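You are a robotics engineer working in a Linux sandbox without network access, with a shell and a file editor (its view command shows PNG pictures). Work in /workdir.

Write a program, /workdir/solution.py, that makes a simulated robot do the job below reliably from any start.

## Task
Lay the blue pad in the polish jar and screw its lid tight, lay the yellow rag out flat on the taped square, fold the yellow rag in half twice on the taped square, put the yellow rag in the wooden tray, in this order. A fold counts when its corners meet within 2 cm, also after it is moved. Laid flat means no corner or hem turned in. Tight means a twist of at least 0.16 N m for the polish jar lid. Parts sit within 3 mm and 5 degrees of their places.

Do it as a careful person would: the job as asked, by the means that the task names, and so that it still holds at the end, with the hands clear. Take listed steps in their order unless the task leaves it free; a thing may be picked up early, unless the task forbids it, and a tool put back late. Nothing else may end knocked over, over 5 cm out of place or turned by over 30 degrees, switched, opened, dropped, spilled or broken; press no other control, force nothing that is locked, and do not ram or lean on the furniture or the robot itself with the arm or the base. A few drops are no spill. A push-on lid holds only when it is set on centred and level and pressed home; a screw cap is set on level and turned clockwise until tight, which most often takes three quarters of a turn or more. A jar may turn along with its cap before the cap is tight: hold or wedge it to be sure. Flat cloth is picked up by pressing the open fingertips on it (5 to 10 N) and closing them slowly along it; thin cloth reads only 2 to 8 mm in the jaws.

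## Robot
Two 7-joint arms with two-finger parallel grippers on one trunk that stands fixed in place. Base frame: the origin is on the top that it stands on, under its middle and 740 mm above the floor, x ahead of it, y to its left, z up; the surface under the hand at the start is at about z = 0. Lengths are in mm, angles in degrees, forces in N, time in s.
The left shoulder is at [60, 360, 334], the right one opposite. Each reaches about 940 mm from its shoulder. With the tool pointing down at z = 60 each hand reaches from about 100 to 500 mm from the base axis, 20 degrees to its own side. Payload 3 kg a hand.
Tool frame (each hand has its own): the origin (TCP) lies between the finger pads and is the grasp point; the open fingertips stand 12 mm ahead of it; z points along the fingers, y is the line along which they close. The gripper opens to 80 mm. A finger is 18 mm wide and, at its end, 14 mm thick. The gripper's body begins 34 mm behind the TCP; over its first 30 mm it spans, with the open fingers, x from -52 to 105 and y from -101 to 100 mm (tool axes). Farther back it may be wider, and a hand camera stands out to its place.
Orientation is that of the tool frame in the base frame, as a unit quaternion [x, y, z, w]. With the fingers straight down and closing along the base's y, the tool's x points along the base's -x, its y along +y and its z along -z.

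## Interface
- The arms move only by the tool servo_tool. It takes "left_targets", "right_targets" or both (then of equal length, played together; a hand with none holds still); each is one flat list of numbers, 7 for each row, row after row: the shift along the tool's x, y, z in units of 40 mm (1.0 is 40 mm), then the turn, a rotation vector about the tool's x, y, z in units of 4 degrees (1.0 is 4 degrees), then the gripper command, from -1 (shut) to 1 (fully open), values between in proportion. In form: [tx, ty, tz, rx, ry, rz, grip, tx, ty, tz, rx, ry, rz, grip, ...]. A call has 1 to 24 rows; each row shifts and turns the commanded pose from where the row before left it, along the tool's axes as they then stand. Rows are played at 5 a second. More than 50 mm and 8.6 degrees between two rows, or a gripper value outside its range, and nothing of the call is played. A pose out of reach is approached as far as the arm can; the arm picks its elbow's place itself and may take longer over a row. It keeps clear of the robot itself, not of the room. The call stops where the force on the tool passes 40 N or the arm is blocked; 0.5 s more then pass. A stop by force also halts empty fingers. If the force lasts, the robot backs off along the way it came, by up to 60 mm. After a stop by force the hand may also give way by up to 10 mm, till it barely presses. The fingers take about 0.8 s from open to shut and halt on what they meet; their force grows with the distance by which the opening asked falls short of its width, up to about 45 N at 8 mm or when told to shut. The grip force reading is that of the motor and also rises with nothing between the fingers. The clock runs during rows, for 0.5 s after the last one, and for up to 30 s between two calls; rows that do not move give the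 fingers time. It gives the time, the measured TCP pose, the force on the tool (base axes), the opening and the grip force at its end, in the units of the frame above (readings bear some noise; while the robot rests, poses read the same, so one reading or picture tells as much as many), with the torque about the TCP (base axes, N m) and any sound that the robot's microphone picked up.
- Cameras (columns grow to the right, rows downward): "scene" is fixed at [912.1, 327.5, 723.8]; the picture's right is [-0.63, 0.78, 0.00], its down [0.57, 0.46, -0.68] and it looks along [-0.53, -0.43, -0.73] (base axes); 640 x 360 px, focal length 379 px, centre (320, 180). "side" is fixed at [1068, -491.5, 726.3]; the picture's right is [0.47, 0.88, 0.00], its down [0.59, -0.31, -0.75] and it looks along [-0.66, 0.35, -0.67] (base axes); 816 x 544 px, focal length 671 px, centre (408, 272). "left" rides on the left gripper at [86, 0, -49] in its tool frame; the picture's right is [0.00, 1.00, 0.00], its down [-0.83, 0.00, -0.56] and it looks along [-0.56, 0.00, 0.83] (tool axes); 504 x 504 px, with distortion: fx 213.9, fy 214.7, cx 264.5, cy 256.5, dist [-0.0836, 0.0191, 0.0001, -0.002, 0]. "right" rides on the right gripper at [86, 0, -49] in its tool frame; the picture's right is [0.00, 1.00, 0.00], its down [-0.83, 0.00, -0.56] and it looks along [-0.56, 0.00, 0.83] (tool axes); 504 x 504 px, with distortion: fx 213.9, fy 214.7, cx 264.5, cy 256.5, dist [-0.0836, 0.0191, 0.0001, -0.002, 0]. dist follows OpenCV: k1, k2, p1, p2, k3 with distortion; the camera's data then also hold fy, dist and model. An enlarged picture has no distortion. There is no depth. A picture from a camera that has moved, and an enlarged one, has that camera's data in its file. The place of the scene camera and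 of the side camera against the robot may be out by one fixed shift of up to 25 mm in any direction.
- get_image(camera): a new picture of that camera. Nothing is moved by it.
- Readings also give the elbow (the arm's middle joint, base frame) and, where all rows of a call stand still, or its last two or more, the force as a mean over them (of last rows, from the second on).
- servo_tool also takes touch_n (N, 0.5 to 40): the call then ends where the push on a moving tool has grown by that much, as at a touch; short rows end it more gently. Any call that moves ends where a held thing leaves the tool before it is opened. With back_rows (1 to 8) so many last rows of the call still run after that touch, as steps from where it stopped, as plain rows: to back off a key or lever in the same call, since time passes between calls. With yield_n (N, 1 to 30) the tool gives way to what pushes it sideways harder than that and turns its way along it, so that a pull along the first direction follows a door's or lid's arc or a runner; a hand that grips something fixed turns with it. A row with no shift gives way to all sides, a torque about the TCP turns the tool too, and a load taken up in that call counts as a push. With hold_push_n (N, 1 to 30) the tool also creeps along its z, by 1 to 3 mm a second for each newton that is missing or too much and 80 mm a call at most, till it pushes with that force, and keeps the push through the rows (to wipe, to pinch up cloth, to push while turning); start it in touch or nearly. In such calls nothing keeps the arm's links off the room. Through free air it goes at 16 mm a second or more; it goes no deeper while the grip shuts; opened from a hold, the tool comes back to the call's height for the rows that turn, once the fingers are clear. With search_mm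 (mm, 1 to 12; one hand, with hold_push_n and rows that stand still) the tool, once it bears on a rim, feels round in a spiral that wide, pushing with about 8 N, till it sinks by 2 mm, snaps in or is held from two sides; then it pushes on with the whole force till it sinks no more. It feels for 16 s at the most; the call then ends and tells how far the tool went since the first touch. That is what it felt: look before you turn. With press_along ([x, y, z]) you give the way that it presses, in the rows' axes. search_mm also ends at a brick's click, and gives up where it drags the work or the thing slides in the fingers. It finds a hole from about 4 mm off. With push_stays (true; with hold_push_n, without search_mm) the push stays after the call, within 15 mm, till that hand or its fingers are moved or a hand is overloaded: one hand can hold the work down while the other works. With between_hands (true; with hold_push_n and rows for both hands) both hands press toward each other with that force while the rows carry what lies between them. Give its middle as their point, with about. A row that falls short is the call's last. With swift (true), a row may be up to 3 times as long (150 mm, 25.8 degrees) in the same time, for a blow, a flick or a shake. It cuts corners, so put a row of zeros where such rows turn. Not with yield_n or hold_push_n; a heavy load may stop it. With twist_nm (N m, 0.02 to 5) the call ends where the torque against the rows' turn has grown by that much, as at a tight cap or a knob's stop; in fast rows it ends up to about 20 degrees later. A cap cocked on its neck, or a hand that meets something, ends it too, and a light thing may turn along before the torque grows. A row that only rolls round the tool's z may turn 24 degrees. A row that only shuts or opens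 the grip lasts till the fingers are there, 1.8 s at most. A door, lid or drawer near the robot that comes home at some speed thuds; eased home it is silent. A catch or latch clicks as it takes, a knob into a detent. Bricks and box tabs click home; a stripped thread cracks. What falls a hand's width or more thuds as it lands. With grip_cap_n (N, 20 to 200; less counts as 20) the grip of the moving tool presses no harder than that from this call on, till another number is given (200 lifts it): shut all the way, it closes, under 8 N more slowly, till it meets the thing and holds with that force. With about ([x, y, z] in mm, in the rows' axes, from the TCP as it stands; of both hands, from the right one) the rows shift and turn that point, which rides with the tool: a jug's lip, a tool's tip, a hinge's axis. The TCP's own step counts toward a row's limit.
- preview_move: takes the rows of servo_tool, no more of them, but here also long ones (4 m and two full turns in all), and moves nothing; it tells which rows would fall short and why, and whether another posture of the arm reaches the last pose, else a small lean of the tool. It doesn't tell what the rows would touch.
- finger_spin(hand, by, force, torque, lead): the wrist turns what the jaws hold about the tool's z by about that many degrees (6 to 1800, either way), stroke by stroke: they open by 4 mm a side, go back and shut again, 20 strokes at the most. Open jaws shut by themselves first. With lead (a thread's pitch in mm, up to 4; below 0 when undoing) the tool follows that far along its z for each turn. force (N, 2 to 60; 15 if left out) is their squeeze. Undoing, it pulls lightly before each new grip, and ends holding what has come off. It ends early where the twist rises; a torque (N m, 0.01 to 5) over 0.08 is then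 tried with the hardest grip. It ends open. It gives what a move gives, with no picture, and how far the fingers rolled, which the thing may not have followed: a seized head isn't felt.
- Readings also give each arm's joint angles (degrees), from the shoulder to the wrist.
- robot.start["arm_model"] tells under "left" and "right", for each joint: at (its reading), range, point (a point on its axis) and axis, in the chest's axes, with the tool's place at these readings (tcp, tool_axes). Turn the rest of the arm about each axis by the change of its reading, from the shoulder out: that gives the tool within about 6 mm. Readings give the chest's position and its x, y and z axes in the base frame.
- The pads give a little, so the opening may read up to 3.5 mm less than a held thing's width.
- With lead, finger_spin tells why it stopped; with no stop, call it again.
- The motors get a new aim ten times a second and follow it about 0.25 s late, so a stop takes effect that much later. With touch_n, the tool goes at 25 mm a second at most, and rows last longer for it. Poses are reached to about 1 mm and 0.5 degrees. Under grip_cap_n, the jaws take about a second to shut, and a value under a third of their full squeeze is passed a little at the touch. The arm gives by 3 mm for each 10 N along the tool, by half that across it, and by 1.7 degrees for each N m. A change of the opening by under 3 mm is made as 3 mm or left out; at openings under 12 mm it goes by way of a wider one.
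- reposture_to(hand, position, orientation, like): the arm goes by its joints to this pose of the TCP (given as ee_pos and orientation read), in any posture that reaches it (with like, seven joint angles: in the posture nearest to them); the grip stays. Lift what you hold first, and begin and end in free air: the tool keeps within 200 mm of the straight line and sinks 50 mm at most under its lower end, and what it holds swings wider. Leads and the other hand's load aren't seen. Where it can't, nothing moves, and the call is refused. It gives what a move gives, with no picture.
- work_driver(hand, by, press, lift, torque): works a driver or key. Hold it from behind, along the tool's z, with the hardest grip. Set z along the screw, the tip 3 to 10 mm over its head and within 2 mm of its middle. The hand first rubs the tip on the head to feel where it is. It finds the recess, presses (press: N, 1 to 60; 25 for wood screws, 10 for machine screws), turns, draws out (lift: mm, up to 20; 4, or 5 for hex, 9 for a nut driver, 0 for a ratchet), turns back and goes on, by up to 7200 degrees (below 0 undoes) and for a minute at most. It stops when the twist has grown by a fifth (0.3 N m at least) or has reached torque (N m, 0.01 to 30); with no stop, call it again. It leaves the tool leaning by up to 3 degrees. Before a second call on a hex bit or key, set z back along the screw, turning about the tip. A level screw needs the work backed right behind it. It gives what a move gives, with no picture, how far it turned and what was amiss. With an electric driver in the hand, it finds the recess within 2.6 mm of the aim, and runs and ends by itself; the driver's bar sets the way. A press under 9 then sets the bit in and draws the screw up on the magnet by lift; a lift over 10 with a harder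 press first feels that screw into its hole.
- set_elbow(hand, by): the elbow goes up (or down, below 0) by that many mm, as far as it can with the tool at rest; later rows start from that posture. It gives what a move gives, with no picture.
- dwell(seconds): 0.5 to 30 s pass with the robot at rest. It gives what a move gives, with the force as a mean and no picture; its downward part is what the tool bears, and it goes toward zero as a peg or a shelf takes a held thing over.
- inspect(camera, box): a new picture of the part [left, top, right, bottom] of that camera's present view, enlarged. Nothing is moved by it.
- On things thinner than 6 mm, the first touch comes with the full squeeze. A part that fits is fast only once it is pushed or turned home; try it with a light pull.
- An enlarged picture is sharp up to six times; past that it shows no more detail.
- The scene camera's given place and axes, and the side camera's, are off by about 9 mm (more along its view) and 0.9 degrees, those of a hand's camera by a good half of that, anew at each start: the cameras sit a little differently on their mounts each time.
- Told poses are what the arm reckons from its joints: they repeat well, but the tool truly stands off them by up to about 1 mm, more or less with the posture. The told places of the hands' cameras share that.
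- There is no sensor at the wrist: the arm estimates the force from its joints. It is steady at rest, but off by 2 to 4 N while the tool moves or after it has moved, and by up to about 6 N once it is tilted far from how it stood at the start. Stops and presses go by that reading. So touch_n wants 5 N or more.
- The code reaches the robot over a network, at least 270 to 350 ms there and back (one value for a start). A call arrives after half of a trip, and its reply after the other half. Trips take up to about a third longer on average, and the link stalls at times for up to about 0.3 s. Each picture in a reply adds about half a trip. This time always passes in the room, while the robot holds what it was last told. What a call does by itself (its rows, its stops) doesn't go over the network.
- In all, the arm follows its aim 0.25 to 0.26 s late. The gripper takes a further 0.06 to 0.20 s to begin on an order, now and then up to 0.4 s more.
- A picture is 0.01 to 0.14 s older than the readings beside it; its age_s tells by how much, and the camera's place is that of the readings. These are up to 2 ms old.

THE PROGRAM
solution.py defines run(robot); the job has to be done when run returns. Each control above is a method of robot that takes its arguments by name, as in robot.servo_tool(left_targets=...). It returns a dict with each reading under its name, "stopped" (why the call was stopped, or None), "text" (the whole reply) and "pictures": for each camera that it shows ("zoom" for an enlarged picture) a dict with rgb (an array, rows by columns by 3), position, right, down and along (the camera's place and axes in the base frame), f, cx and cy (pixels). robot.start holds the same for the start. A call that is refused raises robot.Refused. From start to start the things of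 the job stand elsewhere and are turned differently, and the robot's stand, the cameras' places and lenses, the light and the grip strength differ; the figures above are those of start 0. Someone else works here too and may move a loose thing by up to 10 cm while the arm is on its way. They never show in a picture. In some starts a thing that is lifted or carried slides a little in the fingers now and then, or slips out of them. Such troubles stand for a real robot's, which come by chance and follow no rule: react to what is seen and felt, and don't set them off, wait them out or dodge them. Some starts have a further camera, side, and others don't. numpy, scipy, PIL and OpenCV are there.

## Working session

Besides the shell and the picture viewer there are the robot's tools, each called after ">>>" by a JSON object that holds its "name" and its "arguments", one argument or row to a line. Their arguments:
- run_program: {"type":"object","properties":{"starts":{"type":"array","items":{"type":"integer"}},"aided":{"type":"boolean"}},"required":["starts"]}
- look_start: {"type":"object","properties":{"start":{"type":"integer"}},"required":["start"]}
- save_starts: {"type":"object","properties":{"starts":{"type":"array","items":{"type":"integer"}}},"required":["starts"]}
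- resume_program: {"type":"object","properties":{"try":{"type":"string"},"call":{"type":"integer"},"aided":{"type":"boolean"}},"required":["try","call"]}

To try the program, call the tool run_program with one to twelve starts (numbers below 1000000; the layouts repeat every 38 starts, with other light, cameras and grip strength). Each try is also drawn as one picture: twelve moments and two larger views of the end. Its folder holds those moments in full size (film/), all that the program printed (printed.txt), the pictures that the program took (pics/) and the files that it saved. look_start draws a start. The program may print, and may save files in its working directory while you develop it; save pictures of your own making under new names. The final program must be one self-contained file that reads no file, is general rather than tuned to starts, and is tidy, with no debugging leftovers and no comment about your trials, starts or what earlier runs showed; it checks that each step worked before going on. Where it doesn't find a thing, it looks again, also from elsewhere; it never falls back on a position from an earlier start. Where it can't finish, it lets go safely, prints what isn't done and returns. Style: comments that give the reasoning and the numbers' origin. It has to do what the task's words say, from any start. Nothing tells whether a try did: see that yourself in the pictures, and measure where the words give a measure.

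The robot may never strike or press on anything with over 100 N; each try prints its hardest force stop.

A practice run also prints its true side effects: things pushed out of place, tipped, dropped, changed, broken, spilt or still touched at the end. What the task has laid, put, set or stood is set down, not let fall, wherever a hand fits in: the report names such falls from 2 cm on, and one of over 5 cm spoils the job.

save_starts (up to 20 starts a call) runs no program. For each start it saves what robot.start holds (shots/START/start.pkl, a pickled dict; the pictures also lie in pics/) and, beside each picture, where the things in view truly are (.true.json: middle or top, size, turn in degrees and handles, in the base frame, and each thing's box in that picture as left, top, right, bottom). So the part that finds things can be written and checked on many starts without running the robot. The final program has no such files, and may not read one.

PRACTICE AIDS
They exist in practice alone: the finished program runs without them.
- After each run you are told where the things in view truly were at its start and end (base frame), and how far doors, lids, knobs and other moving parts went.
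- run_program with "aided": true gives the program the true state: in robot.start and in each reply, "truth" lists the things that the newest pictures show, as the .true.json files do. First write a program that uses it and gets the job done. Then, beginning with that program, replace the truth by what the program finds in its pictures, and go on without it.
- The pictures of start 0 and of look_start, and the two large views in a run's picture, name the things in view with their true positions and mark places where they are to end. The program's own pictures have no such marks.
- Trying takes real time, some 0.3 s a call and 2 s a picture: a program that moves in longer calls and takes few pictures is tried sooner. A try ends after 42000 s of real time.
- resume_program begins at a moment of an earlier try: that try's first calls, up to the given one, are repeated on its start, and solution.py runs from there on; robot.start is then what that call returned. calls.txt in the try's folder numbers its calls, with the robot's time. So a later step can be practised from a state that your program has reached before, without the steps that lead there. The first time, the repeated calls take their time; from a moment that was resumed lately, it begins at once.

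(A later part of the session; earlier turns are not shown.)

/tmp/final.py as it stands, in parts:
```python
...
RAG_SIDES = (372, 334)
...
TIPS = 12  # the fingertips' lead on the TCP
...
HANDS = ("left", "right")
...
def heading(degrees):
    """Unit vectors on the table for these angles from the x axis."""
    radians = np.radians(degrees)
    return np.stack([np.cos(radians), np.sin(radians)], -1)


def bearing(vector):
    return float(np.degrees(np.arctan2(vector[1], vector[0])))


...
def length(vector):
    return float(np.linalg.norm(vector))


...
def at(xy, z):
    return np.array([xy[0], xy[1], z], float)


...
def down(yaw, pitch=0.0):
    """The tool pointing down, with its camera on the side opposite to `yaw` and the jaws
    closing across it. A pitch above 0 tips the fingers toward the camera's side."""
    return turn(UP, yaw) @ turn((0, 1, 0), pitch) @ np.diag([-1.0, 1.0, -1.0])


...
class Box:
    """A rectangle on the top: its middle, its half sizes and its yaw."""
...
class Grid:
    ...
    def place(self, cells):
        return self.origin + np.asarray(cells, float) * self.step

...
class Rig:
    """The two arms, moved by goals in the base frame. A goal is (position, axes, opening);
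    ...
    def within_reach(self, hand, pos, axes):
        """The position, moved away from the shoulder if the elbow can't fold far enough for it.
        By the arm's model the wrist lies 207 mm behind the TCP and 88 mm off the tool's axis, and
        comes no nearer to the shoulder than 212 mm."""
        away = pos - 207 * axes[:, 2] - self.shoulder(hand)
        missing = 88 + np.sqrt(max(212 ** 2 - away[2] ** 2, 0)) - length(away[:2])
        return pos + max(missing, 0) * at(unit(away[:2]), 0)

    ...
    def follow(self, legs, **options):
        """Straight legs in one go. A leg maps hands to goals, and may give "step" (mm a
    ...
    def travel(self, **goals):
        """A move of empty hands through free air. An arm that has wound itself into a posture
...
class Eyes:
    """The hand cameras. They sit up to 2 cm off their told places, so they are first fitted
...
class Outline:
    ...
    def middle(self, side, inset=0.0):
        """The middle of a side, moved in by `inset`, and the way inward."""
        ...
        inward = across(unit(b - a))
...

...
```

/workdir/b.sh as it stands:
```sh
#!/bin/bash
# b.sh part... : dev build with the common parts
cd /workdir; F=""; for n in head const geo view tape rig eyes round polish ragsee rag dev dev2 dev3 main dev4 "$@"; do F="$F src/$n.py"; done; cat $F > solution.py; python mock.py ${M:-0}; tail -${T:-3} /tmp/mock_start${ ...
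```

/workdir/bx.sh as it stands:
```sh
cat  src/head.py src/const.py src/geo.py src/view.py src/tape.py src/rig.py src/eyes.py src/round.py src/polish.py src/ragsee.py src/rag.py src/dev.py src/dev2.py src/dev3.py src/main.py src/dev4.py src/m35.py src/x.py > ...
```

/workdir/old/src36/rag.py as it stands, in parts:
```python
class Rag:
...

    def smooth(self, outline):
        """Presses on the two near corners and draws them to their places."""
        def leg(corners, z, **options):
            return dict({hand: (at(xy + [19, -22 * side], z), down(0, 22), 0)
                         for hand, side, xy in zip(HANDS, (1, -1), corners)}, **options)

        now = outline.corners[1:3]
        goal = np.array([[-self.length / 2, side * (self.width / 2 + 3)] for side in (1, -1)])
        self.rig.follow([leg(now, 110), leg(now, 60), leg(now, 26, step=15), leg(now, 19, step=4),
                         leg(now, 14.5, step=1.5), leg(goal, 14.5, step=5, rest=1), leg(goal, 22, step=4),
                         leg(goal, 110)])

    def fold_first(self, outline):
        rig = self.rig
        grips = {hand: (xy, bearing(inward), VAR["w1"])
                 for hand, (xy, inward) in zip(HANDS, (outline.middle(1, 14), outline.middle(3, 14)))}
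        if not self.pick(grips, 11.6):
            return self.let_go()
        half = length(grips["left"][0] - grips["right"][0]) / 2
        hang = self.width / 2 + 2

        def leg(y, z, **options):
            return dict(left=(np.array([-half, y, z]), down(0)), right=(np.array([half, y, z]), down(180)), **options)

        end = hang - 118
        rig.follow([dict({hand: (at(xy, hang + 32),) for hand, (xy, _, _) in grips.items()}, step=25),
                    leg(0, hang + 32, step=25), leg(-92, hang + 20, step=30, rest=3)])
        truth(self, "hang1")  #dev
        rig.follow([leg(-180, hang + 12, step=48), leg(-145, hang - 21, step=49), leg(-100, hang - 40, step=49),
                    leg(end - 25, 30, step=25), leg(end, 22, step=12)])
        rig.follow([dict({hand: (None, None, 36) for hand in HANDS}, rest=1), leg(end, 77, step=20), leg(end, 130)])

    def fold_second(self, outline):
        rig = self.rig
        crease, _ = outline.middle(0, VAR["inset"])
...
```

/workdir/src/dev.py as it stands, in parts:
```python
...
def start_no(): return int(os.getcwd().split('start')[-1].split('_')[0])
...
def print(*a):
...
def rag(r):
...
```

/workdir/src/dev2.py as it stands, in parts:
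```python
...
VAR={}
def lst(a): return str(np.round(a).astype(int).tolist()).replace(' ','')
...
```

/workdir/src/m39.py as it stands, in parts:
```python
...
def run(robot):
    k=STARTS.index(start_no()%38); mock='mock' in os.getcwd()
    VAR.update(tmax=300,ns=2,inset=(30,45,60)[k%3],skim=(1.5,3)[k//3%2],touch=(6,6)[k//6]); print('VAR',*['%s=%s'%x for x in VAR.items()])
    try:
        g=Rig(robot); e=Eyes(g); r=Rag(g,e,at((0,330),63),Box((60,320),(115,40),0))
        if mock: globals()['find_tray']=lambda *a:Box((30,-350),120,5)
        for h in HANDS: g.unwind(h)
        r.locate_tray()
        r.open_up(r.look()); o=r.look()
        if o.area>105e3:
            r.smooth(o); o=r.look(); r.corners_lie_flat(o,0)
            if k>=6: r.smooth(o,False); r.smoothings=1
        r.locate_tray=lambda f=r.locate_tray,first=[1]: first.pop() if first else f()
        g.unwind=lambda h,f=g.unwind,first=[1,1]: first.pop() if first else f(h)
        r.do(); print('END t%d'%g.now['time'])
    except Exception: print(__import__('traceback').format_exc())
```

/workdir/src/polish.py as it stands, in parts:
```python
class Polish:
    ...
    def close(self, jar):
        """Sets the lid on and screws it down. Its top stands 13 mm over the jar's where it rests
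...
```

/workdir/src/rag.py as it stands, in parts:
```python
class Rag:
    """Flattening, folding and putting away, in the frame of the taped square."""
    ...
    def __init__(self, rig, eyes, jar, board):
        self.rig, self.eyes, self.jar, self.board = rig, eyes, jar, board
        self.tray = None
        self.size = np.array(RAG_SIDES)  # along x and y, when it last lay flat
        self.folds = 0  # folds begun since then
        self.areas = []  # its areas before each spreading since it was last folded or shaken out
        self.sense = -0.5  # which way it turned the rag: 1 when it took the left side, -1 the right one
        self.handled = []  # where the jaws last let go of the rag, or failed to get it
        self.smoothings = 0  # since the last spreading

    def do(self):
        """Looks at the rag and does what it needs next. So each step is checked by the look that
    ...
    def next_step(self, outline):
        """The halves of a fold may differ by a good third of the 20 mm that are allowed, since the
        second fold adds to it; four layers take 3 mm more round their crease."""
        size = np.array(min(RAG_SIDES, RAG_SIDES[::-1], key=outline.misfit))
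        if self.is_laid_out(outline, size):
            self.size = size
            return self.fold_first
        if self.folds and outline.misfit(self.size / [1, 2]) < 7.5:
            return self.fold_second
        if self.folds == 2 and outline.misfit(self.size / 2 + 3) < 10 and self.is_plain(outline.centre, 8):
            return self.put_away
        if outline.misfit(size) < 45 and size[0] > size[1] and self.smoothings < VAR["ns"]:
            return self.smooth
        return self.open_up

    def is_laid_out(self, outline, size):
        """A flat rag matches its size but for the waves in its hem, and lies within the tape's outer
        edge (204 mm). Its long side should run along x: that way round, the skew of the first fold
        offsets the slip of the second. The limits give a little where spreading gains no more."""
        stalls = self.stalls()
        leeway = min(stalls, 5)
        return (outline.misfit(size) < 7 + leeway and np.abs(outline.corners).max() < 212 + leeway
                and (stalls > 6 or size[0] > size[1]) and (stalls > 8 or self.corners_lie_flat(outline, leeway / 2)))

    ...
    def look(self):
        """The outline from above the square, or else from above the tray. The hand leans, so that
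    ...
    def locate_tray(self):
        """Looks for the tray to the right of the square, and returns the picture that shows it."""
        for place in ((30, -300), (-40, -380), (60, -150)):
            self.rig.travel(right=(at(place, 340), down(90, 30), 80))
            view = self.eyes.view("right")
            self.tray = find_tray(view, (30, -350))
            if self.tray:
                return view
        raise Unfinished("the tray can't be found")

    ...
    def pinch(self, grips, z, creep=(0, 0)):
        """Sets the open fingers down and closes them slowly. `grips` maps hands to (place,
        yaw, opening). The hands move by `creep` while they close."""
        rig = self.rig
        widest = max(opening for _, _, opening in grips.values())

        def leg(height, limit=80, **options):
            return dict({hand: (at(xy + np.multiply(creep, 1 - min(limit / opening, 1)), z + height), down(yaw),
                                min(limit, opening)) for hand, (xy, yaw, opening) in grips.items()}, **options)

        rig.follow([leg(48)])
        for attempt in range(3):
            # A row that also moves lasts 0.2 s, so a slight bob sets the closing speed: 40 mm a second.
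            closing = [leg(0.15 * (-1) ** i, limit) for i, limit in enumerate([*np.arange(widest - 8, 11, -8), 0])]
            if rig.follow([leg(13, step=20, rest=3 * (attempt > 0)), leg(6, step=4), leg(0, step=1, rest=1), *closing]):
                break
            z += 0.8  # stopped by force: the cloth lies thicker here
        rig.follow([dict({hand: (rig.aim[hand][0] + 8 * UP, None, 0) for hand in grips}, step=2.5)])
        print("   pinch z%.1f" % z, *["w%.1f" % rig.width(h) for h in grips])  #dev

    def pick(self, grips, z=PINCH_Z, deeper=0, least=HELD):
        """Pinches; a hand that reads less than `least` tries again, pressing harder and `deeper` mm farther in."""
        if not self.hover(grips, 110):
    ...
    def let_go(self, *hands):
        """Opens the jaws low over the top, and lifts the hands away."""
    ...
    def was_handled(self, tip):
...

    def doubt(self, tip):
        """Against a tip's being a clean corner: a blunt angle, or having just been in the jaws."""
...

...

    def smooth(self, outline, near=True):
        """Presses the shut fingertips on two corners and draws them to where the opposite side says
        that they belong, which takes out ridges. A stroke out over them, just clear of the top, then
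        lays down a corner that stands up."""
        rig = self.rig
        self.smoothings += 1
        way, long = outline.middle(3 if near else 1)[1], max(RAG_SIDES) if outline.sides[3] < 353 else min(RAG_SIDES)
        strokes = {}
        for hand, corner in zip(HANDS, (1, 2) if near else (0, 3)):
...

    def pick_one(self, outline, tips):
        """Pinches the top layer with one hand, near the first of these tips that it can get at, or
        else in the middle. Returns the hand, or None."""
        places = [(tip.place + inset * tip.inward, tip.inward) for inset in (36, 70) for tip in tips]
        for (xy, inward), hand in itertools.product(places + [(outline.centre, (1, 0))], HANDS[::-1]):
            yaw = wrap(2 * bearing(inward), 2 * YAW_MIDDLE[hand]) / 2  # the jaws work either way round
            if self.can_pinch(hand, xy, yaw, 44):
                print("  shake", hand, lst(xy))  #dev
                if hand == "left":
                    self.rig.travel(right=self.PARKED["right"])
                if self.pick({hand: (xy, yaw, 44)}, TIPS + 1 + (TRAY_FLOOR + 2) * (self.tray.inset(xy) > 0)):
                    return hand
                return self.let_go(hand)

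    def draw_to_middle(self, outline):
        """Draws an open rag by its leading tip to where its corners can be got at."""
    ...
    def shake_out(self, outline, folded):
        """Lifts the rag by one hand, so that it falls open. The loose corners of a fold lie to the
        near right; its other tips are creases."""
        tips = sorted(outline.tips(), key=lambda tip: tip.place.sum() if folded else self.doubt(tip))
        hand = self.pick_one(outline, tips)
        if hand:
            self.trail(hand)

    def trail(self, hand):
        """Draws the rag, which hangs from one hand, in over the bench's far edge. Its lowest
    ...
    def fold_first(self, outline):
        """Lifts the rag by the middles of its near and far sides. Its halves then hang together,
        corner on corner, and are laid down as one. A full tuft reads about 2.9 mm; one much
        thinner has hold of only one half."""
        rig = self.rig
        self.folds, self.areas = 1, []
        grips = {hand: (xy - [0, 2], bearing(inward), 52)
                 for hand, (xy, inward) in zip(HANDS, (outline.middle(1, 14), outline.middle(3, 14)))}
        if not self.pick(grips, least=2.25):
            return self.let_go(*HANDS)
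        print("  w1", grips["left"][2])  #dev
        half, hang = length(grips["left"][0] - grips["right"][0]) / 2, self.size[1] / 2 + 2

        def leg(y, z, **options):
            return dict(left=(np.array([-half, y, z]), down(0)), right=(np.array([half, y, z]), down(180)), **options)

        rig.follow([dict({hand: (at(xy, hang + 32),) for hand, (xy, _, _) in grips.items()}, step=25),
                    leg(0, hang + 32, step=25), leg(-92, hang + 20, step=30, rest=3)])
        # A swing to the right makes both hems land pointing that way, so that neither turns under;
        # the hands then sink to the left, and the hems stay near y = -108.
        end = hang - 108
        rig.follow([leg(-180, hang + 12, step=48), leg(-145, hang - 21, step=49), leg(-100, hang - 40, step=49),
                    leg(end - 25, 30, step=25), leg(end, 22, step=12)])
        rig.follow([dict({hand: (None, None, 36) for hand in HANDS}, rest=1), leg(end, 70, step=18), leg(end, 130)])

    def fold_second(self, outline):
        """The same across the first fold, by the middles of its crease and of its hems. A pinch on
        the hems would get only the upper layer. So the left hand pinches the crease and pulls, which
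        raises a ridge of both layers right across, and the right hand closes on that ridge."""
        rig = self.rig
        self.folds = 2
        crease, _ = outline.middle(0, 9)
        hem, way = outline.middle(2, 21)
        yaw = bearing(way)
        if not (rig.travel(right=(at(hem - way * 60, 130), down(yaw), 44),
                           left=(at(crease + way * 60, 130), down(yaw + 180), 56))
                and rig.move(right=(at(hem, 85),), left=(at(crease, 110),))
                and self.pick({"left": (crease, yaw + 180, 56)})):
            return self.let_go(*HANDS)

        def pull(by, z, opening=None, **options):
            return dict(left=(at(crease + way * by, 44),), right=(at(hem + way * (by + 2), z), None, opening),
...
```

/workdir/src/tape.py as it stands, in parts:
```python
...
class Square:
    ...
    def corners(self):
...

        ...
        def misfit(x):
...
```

```bash
cd /workdir; cp -r src old/src56; python - <<'E'
p='src/rag.py'; s=open(p).read()
def rep(a,b):
    global s
    assert s.count(a)==1,(s.count(a),a)
    s=s.replace(a,b)
rep('''        second fold adds to it; four layers take 3 mm more round their crease."""
''','''        second fold adds to it; four layers take 3 mm more round their crease. Smoothing mends
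        ridges and curls, but not a hem that is rolled under, which takes some 35 mm off a side."""
''')
rep('''        if outline.misfit(size) < 45 and size[0] > size[1] and self.smoothings < VAR["ns"]:
''','''        on_square = size[0] > size[1] and np.abs(outline.corners).max() < 225
        if on_square and outline.misfit(size) < 30 and self.smoothings < 2:
''')
rep('''        """A flat rag matches its size but for the waves in its hem, and lies within the tape's outer
        edge (204 mm). Its long side should run along x: that way round, the skew of the first fold
        offsets the slip of the second. The limits give a little where spreading gains no more."""
''','''        """A flat rag matches its size but for the waves in its hem, and no corner is more than 8 mm
        over the tape's outer edge (204 mm). Its long side should run along x: that way round, the skew of
        the first fold offsets the slip of the second. The limits give a little where spreading gains no more."""
''')
rep('''        yaw, opening). The hands move by `creep` while they close."""
''','''        yaw, opening). The hands move by `creep` while they close. Returns the height that it took."""
''')
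rep('''for h in grips])  #dev

    def pick(''','''for h in grips])  #dev
        return z

    def pick(''')
rep('''        for attempt in range(3):
            self.pinch(grips, z - 0.7 * attempt)
''','''        for _ in range(3):
            z = self.pinch(grips, z) - 0.7
''')
rep('''        self.folds = 0
        if grips:
''','''        self.folds *= folded
        if grips:
''')
a=s.index('    def smooth('); b=s.index('    def pick_one(')
s=s[:a]+'''    def smooth(self, outline):
        """The near corners were in the jaws, and may have been left short or curled up. The shut
        fingertips press on the cloth 60 mm inside them, behind any curl, and draw them to where the far
        side says that they belong. A stroke out over them, 2 mm clear of the top, then lays them down."""
        rig = self.rig
        self.smoothings += 1
        way = outline.middle(3)[1]
        strokes = {}
        for hand, near, far in zip(HANDS, outline.corners[[1, 2]], outline.corners[[0, 3]]):
            side = self.SIDE[hand]
            goal = far + way * (RAG_SIDES[0] + 2) + [0, 2 * side]  # 2 mm too far, which pulls ridges out
            yaw = -48 * side  # along the rag's diagonal
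            # The fingers tip outward like a ski, and more where the elbow could not fold far enough.
            axes = down(yaw, 16)
            if length(rig.within_reach(hand, at(goal, 15), axes) - at(goal, 15)):
                axes = down(yaw, 28)
            strokes[hand] = (near + 60 * heading(yaw), goal + 60 * heading(yaw), goal, axes)

        def leg(stage, z, **options):
            return dict({hand: (at(stroke[stage], height), stroke[3], 0)
                         for (hand, stroke), height in zip(strokes.items(), np.broadcast_to(z, 2))}, **options)

        for hand in ("right", "left"):
            if not rig.travel(**{hand: leg(0, 110)[hand]}):
                return
        rig.follow([leg(0, 45), leg(0, 20, step=8, rest=1)])
        for hand in HANDS:
            rig.follow([{hand: (at(strokes[hand][0], TIPS - 1),), "step": 1}], touch_n=6)
        touch = np.array([rig.aim[hand][0][2] for hand in HANDS])
        print("  smooth", *["z%.1f by%s" % (z, lst(s[1] - s[0])) for z, s in zip(touch, strokes.values())])  #dev
        rig.follow([leg(1, touch, step=4, rest=1)])
        rig.follow([leg(1, touch + 2, rest=1), leg(2, touch + 2, step=6, rest=1), leg(2, 40, step=8), leg(2, 120)])

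'''+s[b:]
rep('''        """Lifts the rag by one hand, so that it falls open. The loose corners of a fold lie to the
        near right; its other tips are creases."""
        tips = sorted(outline.tips(), key=lambda tip: tip.place.sum() if folded else self.doubt(tip))
        hand = self.pick_one(outline, tips)
''','''        """Lifts the rag by one hand, so that it falls open. The loose corners of a fold lie to the
        right: at both ends of a halved rag, where the far one is easier to get at, and at the near
        end of a quartered one, which covers 33000 mm2. Its other tips are creases."""
        loose = np.array([1 if outline.area > 48e3 else -1, -3])
        tips = sorted(outline.tips(),
                      key=lambda tip: (self.was_handled(tip), -tip.place @ loose) if folded else self.doubt(tip))
        hand = self.pick_one(outline, tips)
''')
rep('''        self.let_go(hand)
        self.handled = []
''','''        self.let_go(hand)
        self.folds, self.handled = 0, []
''')
rep('''        thinner has hold of only one half."""
        rig = self.rig
        self.folds, self.areas = 1, []
        grips = {hand: (xy - [0, 2], bearing(inward), 52)
''','''        thinner has hold of only one half. A miss rumples the hem, so the tips press 2 N harder here."""
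        rig = self.rig
        self.folds, self.areas, self.handled = 1, [], []
        # The right half, which ends underneath, comes out the longer; the grips shift by half of that.
        grips = {hand: (xy - [0, 4], bearing(inward), 52)
''')
rep('''if not self.pick(grips, least=2.25):''','''if not self.pick(grips, self.PINCH_Z - 0.5, least=2.25):''')
rep('''        crease, _ = outline.middle(0, 9)
        hem, way = outline.middle(2, 21)
''','''        (crease, _), (hem, way) = outline.middle(0, 9), outline.middle(2, 21)
        crease, hem = crease - [2.5, 0], hem - [2.5, 0]  # as in the first fold, toward the half that ends underneath
''')
open(p,'w').write(s)
E
cat > src/m40.py <<'E'
STARTS=[0,1,2,3,4,5,9,11,12,14,18,32]
def run(robot):
    k=STARTS.index(start_no()%38) if start_no()%38 in STARTS else 0; mock='mock' in os.getcwd()
    VAR.update(tmax=245)
    try:
        g=Rig(robot); e=Eyes(g); r=Rag(g,e,at((0,330),63),Box((60,320),(115,40),0))
        if mock:
            globals()['find_tray']=lambda *a:Box((30,-350),120,5); r.locate_tray(); o=r.look(); r.smooth(o); r.shake_out(o,True); r.fold_first(o); r.fold_second(o)
        if k in (1,6,10): r.fold_second=r.open_up
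        r.do(); print('END t%d'%g.now['time'])
    except Exception: print(__import__('traceback').format_exc())
E
./b.sh m40; grep -c . /tmp/mock_start0/log.txt; grep -n "Trace\|Error" /tmp/mock_start0/log.txt
```

```text
mock ok 106 calls 270 s
  taut 396 F0 w3.0 3.0 > 3.0 3.0
SEEN t269 [332,364,332,364] s1 A121.8 | H far[0,-5] near[0,-5] top 62
END t269
35
```

```bash
cd /workdir; sed -i 's/The right half, which ends underneath, comes out the longer/The right half, which ends on top, comes out the longer/; s/as in the first fold, toward the half that ends underneath/as in the first fold, toward the upper half/' src/rag.py
sed -i 's/^STARTS=.*/STARTS=[6,7,8,9,10,13,14,16,19,21,22,23]/; s/k in (1,6,10)/k in (1,6)/' src/m40.py; ./b.sh m40
```

```text
mock ok 106 calls 270 s
  taut 396 F0 w3.0 3.0 > 3.0 3.0
SEEN t269 [332,364,332,364] s1 A121.8 | H far[0,-5] near[0,-5] top 62
END t269
```

>>> {"name": "run_program", "arguments": {
  "starts": [6,7,8,9,10,13,14,16,19,21,22,23],
  "aided": true
}}

```text
start 6: the program ran to its end; ended at 285 s after 102 calls; force stops 0; side effects: none; picture: runs/057_start6/film.png
truly, at the start (base frame, mm): polish jar middle [465.0, 148.0, 38.0], turned -163.0 degrees; blue polish pad middle [541.0, 171.0, 20.0], turned -163.0 degrees; polish jar lid middle [646.0, 196.0, 19.0], turned 62.0 degrees; yellow rag middle [472.0, -135.0, 19.0], its own corners [[579.0, -167.0, 1.0], [546.0, -86.0, 1.0], [496.0, -42.0, 24.0], [334.0, -226.0, 2.0]], 29% lying open; taped square top [480.0, -140.0, 0.0], turned 90.0 degrees; wooden tray top [526.0, -499.0, 6.0], turned 98.0 degrees; polish board middle [541.0, 171.0, 6.0], turned -163.0 degrees; wooden tray middle [526.0, -499.0, 20.0], turned 98.0 degrees
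truly, at the end (base frame, mm): polish jar middle [465.0, 148.0, 38.0], turned -163.0 degrees; blue polish pad middle [541.0, 171.0, 20.0], turned -163.0 degrees; polish jar lid middle [646.0, 196.0, 19.0], turned 62.0 degrees; yellow rag middle [480.0, -149.0, 2.0], its own corners [[290.0, -224.0, 1.0], [292.0, -229.0, 8.0], [666.0, -229.0, 3.0], [666.0, -227.0, 1.0]], 50% lying open; taped square top [480.0, -140.0, 0.0], turned 90.0 degrees; wooden tray top [526.0, -499.0, 6.0], turned 98.0 degrees; polish board middle [541.0, 171.0, 6.0], turned -163.0 degrees

start 7: the program ran to its end; ended at 250 s after 89 calls; force stops 0; side effects: none; picture: runs/057_start7/film.png
truly, at the start (base frame, mm): polish jar middle [433.0, 179.0, 38.0], turned 180.0 degrees; blue polish pad middle [513.0, 178.0, 20.0], turned 180.0 degrees; polish jar lid middle [633.0, 178.0, 18.0], turned -163.0 degrees; yellow rag middle [472.0, -135.0, 19.0], its own corners [[579.0, -167.0, 1.0], [546.0, -86.0, 1.0], [496.0, -42.0, 24.0], [334.0, -226.0, 2.0]], 29% lying open; taped square top [480.0, -140.0, 0.0], turned 90.0 degrees; wooden tray top [570.0, -493.0, 6.0], turned 87.0 degrees; polish board middle [513.0, 178.0, 6.0], turned 180.0 degrees; wooden tray middle [570.0, -493.0, 20.0], turned 87.0 degrees
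truly, at the end (base frame, mm): polish jar middle [433.0, 179.0, 38.0], turned 180.0 degrees; blue polish pad middle [513.0, 178.0, 20.0], turned 180.0 degrees; polish jar lid middle [633.0, 178.0, 18.0], turned -163.0 degrees; yellow rag middle [468.0, -145.0, 1.0], its own corners [[627.0, -337.0, 1.0], [293.0, -323.0, 1.0], [310.0, 47.0, 15.0], [632.0, 34.0, 12.0]], 98% lying open; taped square top [480.0, -140.0, 0.0], turned 90.0 degrees; wooden tray top [570.0, -493.0, 6.0], turned 87.0 degrees; polish board middle [513.0, 178.0, 6.0], turned 180.0 degrees

start 8: the program ran to its end; ended at 234 s after 92 calls; force stops 0; side effects: none; picture: runs/057_start8/film.png
truly, at the start (base frame, mm): polish jar middle [427.0, 191.0, 38.0], turned 173.0 degrees; blue polish pad middle [506.0, 181.0, 20.0], turned 173.0 degrees; polish jar lid middle [618.0, 124.0, 14.0], turned 142.0 degrees; yellow rag middle [472.0, -135.0, 19.0], its own corners [[579.0, -167.0, 1.0], [546.0, -86.0, 1.0], [496.0, -42.0, 24.0], [334.0, -226.0, 2.0]], 29% lying open; taped square top [480.0, -140.0, 0.0], turned 90.0 degrees; wooden tray top [561.0, -490.0, 6.0], turned 86.0 degrees; polish board middle [506.0, 181.0, 6.0], turned 173.0 degrees; wooden tray middle [561.0, -490.0, 20.0], turned 86.0 degrees
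truly, at the end (base frame, mm): polish jar middle [427.0, 191.0, 38.0], turned 173.0 degrees; blue polish pad middle [506.0, 181.0, 20.0], turned 173.0 degrees; polish jar lid middle [618.0, 124.0, 14.0], turned 142.0 degrees; yellow rag middle [553.0, -503.0, 10.0], its own corners [[475.0, -418.0, 7.0], [487.0, -412.0, 9.0], [478.0, -406.0, 12.0], [479.0, -407.0, 14.0]], 26% lying open; taped square top [480.0, -140.0, 0.0], turned 90.0 degrees; wooden tray top [561.0, -493.0, 6.0], turned 86.0 degrees; polish board middle [506.0, 181.0, 6.0], turned 173.0 degrees; wooden tray middle [561.0, -493.0, 20.0], turned 86.0 degrees

start 9: the program ran to its end; ended at 262 s after 87 calls; force stops 0; side effects: none; picture: runs/057_start9/film.png
truly, at the start (base frame, mm): polish jar middle [483.0, 136.0, 38.0], turned 166.0 degrees; blue polish pad middle [561.0, 116.0, 20.0], turned 166.0 degrees; polish jar lid middle [617.0, 62.0, 19.0], turned -118.0 degrees; yellow rag middle [472.0, -185.0, 19.0], its own corners [[579.0, -217.0, 1.0], [546.0, -136.0, 1.0], [496.0, -92.0, 24.0], [334.0, -276.0, 2.0]], 29% lying open; taped square top [480.0, -190.0, 0.0], turned 90.0 degrees; wooden tray top [489.0, -533.0, 6.0], turned 89.0 degrees; polish board middle [561.0, 116.0, 6.0], turned 166.0 degrees; wooden tray middle [489.0, -533.0, 20.0], turned 89.0 degrees
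truly, at the end (base frame, mm): polish jar middle [483.0, 136.0, 38.0], turned 166.0 degrees; blue polish pad middle [561.0, 116.0, 20.0], turned 166.0 degrees; polish jar lid middle [617.0, 62.0, 19.0], turned -118.0 degrees; yellow rag middle [488.0, -172.0, 4.0], its own corners [[396.0, -254.0, 4.0], [401.0, -257.0, 6.0], [407.0, -254.0, 1.0], [397.0, -246.0, 1.0]], 26% lying open; taped square top [480.0, -190.0, 0.0], turned 90.0 degrees; wooden tray top [489.0, -533.0, 6.0], turned 89.0 degrees; polish board middle [561.0, 116.0, 6.0], turned 166.0 degrees

start 10: the program ran to its end; ended at 249 s after 91 calls; force stops 0; side effects: none; picture: runs/057_start10/film.png
truly, at the start (base frame, mm): polish jar middle [503.0, 168.0, 38.0], turned -175.0 degrees; blue polish pad middle [583.0, 175.0, 20.0], turned -175.0 degrees; polish jar lid middle [662.0, 182.0, 19.0], turned -175.0 degrees; yellow rag middle [472.0, -135.0, 19.0], its own corners [[579.0, -167.0, 1.0], [546.0, -86.0, 1.0], [496.0, -42.0, 24.0], [334.0, -226.0, 2.0]], 29% lying open; taped square top [480.0, -140.0, 0.0], turned 90.0 degrees; wooden tray top [567.0, -492.0, 6.0], turned 91.0 degrees; polish board middle [583.0, 175.0, 6.0], turned -175.0 degrees; wooden tray middle [567.0, -492.0, 20.0], turned 91.0 degrees
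truly, at the end (base frame, mm): polish jar middle [503.0, 168.0, 38.0], turned -175.0 degrees; blue polish pad middle [583.0, 175.0, 20.0], turned -175.0 degrees; polish jar lid middle [662.0, 182.0, 19.0], turned -175.0 degrees; yellow rag middle [480.0, -151.0, 2.0], its own corners [[670.0, -232.0, 3.0], [663.0, -225.0, 1.0], [289.0, -229.0, 2.0], [294.0, -232.0, 5.0]], 52% lying open; taped square top [480.0, -140.0, 0.0], turned 90.0 degrees; wooden tray top [567.0, -492.0, 6.0], turned 91.0 degrees; polish board middle [583.0, 175.0, 6.0], turned -175.0 degrees

start 13: the program ran to its end; ended at 278 s after 94 calls; force stops 0; side effects: none; picture: runs/057_start13/film.png
truly, at the start (base frame, mm): polish jar middle [629.0, 94.0, 33.0], turned 82.0 degrees; blue polish pad middle [534.0, 183.0, 20.0], turned 163.0 degrees; polish jar lid middle [662.0, 181.0, 14.0], turned -101.0 degrees; yellow rag middle [472.0, -135.0, 19.0], its own corners [[579.0, -167.0, 1.0], [546.0, -86.0, 1.0], [496.0, -42.0, 24.0], [334.0, -226.0, 2.0]], 29% lying open; taped square top [480.0, -140.0, 0.0], turned 90.0 degrees; wooden tray top [498.0, -505.0, 6.0], turned 80.0 degrees; polish board middle [534.0, 183.0, 6.0], turned 163.0 degrees; wooden tray middle [498.0, -505.0, 20.0], turned 80.0 degrees
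truly, at the end (base frame, mm): polish jar middle [629.0, 94.0, 33.0], turned 82.0 degrees; blue polish pad middle [534.0, 183.0, 20.0], turned 163.0 degrees; polish jar lid middle [662.0, 181.0, 14.0], turned -101.0 degrees; yellow rag middle [452.0, -154.0, 2.0], its own corners [[579.0, -365.0, 4.0], [380.0, -312.0, 6.0], [365.0, 41.0, 38.0], [635.0, 7.0, 3.0]], 84% lying open; taped square top [480.0, -140.0, 0.0], turned 90.0 degrees; wooden tray top [498.0, -505.0, 6.0], turned 80.0 degrees; polish board middle [534.0, 183.0, 6.0], turned 163.0 degrees

start 14: the program ran to its end; ended at 286 s after 94 calls; force stops 1, the hardest at 40 N; side effects: none; picture: runs/057_start14/film.png
truly, at the start (base frame, mm): polish jar middle [446.0, 176.0, 38.0], turned 172.0 degrees; blue polish pad middle [526.0, 166.0, 20.0], turned 172.0 degrees; polish jar lid middle [610.0, 171.0, 19.0], turned 82.0 degrees; yellow rag middle [472.0, -135.0, 19.0], its own corners [[579.0, -167.0, 1.0], [546.0, -86.0, 1.0], [496.0, -42.0, 24.0], [334.0, -226.0, 2.0]], 29% lying open; taped square top [480.0, -140.0, 0.0], turned 90.0 degrees; wooden tray top [477.0, -493.0, 6.0], turned 93.0 degrees; polish board middle [526.0, 166.0, 6.0], turned 172.0 degrees; wooden tray middle [477.0, -493.0, 20.0], turned 93.0 degrees
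truly, at the end (base frame, mm): polish jar middle [446.0, 176.0, 38.0], turned 172.0 degrees; blue polish pad middle [526.0, 166.0, 20.0], turned 172.0 degrees; polish jar lid middle [610.0, 171.0, 19.0], turned 82.0 degrees; yellow rag middle [500.0, -154.0, 2.0], its own corners [[684.0, -299.0, 14.0], [685.0, -9.0, 1.0], [312.0, 5.0, 1.0], [317.0, -318.0, 3.0]], 93% lying open; taped square top [480.0, -140.0, 0.0], turned 90.0 degrees; wooden tray top [477.0, -493.0, 6.0], turned 93.0 degrees; polish board middle [526.0, 166.0, 6.0], turned 172.0 degrees

start 16: the program ran to its end; ended at 268 s after 92 calls; force stops 0; side effects: none; picture: runs/057_start16/film.png
truly, at the start (base frame, mm): polish jar middle [477.0, 158.0, 38.0], turned 176.0 degrees; blue polish pad middle [635.0, 120.0, 20.0], turned 175.0 degrees; polish jar lid middle [662.0, 192.0, 15.0], turned -144.0 degrees; yellow rag middle [472.0, -135.0, 19.0], its own corners [[579.0, -167.0, 1.0], [546.0, -86.0, 1.0], [496.0, -42.0, 24.0], [334.0, -226.0, 2.0]], 29% lying open; taped square top [480.0, -140.0, 0.0], turned 90.0 degrees; wooden tray top [498.0, -504.0, 6.0], turned 96.0 degrees; polish board middle [557.0, 153.0, 6.0], turned 176.0 degrees; wooden tray middle [498.0, -504.0, 20.0], turned 96.0 degrees
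truly, at the end (base frame, mm): polish jar middle [477.0, 158.0, 38.0], turned 176.0 degrees; blue polish pad middle [635.0, 120.0, 20.0], turned 175.0 degrees; polish jar lid middle [662.0, 192.0, 15.0], turned -144.0 degrees; yellow rag middle [479.0, -139.0, 1.0], its own corners [[668.0, -305.0, 2.0], [665.0, 31.0, 1.0], [289.0, 26.0, 1.0], [294.0, -309.0, 3.0]], 100% lying open; taped square top [480.0, -140.0, 0.0], turned 90.0 degrees; wooden tray top [498.0, -504.0, 6.0], turned 96.0 degrees; polish board middle [557.0, 153.0, 6.0], turned 176.0 degrees

start 19: the program ran to its end; ended at 275 s after 95 calls; force stops 0; side effects: none; picture: runs/057_start19/film.png
truly, at the start (base frame, mm): polish jar middle [482.0, 174.0, 38.0], turned 176.0 degrees; blue polish pad middle [562.0, 169.0, 20.0], turned 176.0 degrees; polish jar lid middle [662.0, 123.0, 15.0], turned -66.0 degrees; yellow rag middle [472.0, -135.0, 19.0], its own corners [[579.0, -167.0, 1.0], [546.0, -86.0, 1.0], [496.0, -42.0, 24.0], [334.0, -226.0, 2.0]], 29% lying open; taped square top [480.0, -140.0, 0.0], turned 90.0 degrees; wooden tray top [505.0, -503.0, 6.0], turned 90.0 degrees; polish board middle [562.0, 169.0, 6.0], turned 176.0 degrees; wooden tray middle [505.0, -503.0, 20.0], turned 90.0 degrees
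truly, at the end (base frame, mm): polish jar middle [482.0, 174.0, 38.0], turned 176.0 degrees; blue polish pad middle [562.0, 169.0, 20.0], turned 176.0 degrees; polish jar lid middle [662.0, 123.0, 15.0], turned -66.0 degrees; yellow rag middle [457.0, -132.0, 12.0], its own corners [[525.0, -265.0, 1.0], [501.0, -133.0, 1.0], [472.0, -95.0, 6.0], [232.0, -56.0, 2.0]], 35% lying open; taped square top [480.0, -140.0, 0.0], turned 90.0 degrees; wooden tray top [505.0, -503.0, 6.0], turned 90.0 degrees; polish board middle [562.0, 169.0, 6.0], turned 176.0 degrees

start 21: the program ran to its end; ended at 242 s after 91 calls; force stops 0; side effects: none; picture: runs/057_start21/film.png
truly, at the start (base frame, mm): polish jar middle [443.0, 187.0, 38.0], turned 170.0 degrees; blue polish pad middle [522.0, 172.0, 20.0], turned 170.0 degrees; polish jar lid middle [641.0, 181.0, 15.0], turned -36.0 degrees; yellow rag middle [472.0, -135.0, 19.0], its own corners [[579.0, -167.0, 1.0], [546.0, -86.0, 1.0], [496.0, -42.0, 24.0], [334.0, -226.0, 2.0]], 29% lying open; taped square top [480.0, -140.0, 0.0], turned 90.0 degrees; wooden tray top [536.0, -491.0, 6.0], turned 87.0 degrees; polish board middle [522.0, 172.0, 6.0], turned 170.0 degrees; wooden tray middle [536.0, -491.0, 20.0], turned 87.0 degrees
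truly, at the end (base frame, mm): polish jar middle [443.0, 187.0, 38.0], turned 170.0 degrees; blue polish pad middle [522.0, 172.0, 20.0], turned 170.0 degrees; polish jar lid middle [641.0, 181.0, 15.0], turned -36.0 degrees; yellow rag middle [531.0, -505.0, 10.0], its own corners [[456.0, -415.0, 7.0], [466.0, -415.0, 9.0], [456.0, -409.0, 13.0], [456.0, -409.0, 15.0]], 26% lying open; taped square top [480.0, -140.0, 0.0], turned 90.0 degrees; wooden tray top [536.0, -494.0, 6.0], turned 87.0 degrees; polish board middle [522.0, 172.0, 6.0], turned 170.0 degrees; wooden tray middle [536.0, -494.0, 20.0], turned 87.0 degrees

start 22: the program ran to its end; ended at 262 s after 90 calls; force stops 0; side effects: none; picture: runs/057_start22/film.png
truly, at the start (base frame, mm): polish jar middle [458.0, 165.0, 38.0], turned 178.0 degrees; blue polish pad middle [538.0, 161.0, 20.0], turned 178.0 degrees; polish jar lid middle [608.0, 135.0, 19.0], turned 91.0 degrees; yellow rag middle [472.0, -135.0, 19.0], its own corners [[579.0, -167.0, 1.0], [546.0, -86.0, 1.0], [496.0, -42.0, 24.0], [334.0, -226.0, 2.0]], 29% lying open; taped square top [480.0, -140.0, 0.0], turned 90.0 degrees; wooden tray top [516.0, -505.0, 6.0], turned 77.0 degrees; polish board middle [538.0, 161.0, 6.0], turned 178.0 degrees; wooden tray middle [516.0, -505.0, 20.0], turned 77.0 degrees
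truly, at the end (base frame, mm): polish jar middle [458.0, 165.0, 38.0], turned 178.0 degrees; blue polish pad middle [538.0, 161.0, 20.0], turned 178.0 degrees; polish jar lid middle [608.0, 135.0, 19.0], turned 91.0 degrees; yellow rag middle [478.0, -153.0, 2.0], its own corners [[668.0, -232.0, 3.0], [661.0, -227.0, 1.0], [287.0, -230.0, 1.0], [291.0, -233.0, 4.0]], 53% lying open; taped square top [480.0, -140.0, 0.0], turned 90.0 degrees; wooden tray top [516.0, -505.0, 6.0], turned 77.0 degrees; polish board middle [538.0, 161.0, 6.0], turned 178.0 degrees

start 23: the program ran to its end; ended at 241 s after 84 calls; force stops 3, the hardest at 40 N; side effects: none; picture: runs/057_start23/film.png
truly, at the start (base frame, mm): polish jar middle [458.0, 177.0, 38.0], turned 175.0 degrees; blue polish pad middle [538.0, 170.0, 20.0], turned 175.0 degrees; polish jar lid middle [641.0, 178.0, 19.0], turned -153.0 degrees; yellow rag middle [472.0, -135.0, 19.0], its own corners [[579.0, -167.0, 1.0], [546.0, -86.0, 1.0], [496.0, -42.0, 24.0], [334.0, -226.0, 2.0]], 29% lying open; taped square top [480.0, -140.0, 0.0], turned 90.0 degrees; wooden tray top [545.0, -497.0, 6.0], turned 93.0 degrees; polish board middle [538.0, 170.0, 6.0], turned 175.0 degrees; wooden tray middle [545.0, -497.0, 20.0], turned 93.0 degrees
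truly, at the end (base frame, mm): polish jar middle [458.0, 177.0, 38.0], turned 175.0 degrees; blue polish pad middle [538.0, 170.0, 20.0], turned 175.0 degrees; polish jar lid middle [641.0, 178.0, 19.0], turned -153.0 degrees; yellow rag middle [536.0, -509.0, 10.0], its own corners [[444.0, -439.0, 7.0], [451.0, -431.0, 8.0], [446.0, -426.0, 12.0], [447.0, -429.0, 17.0]], 26% lying open; taped square top [480.0, -140.0, 0.0], turned 90.0 degrees; wooden tray top [545.0, -499.0, 6.0], turned 93.0 degrees; wooden tray middle [545.0, -499.0, 20.0], turned 93.0 degrees; polish board middle [538.0, 170.0, 6.0], turned 175.0 degrees
```

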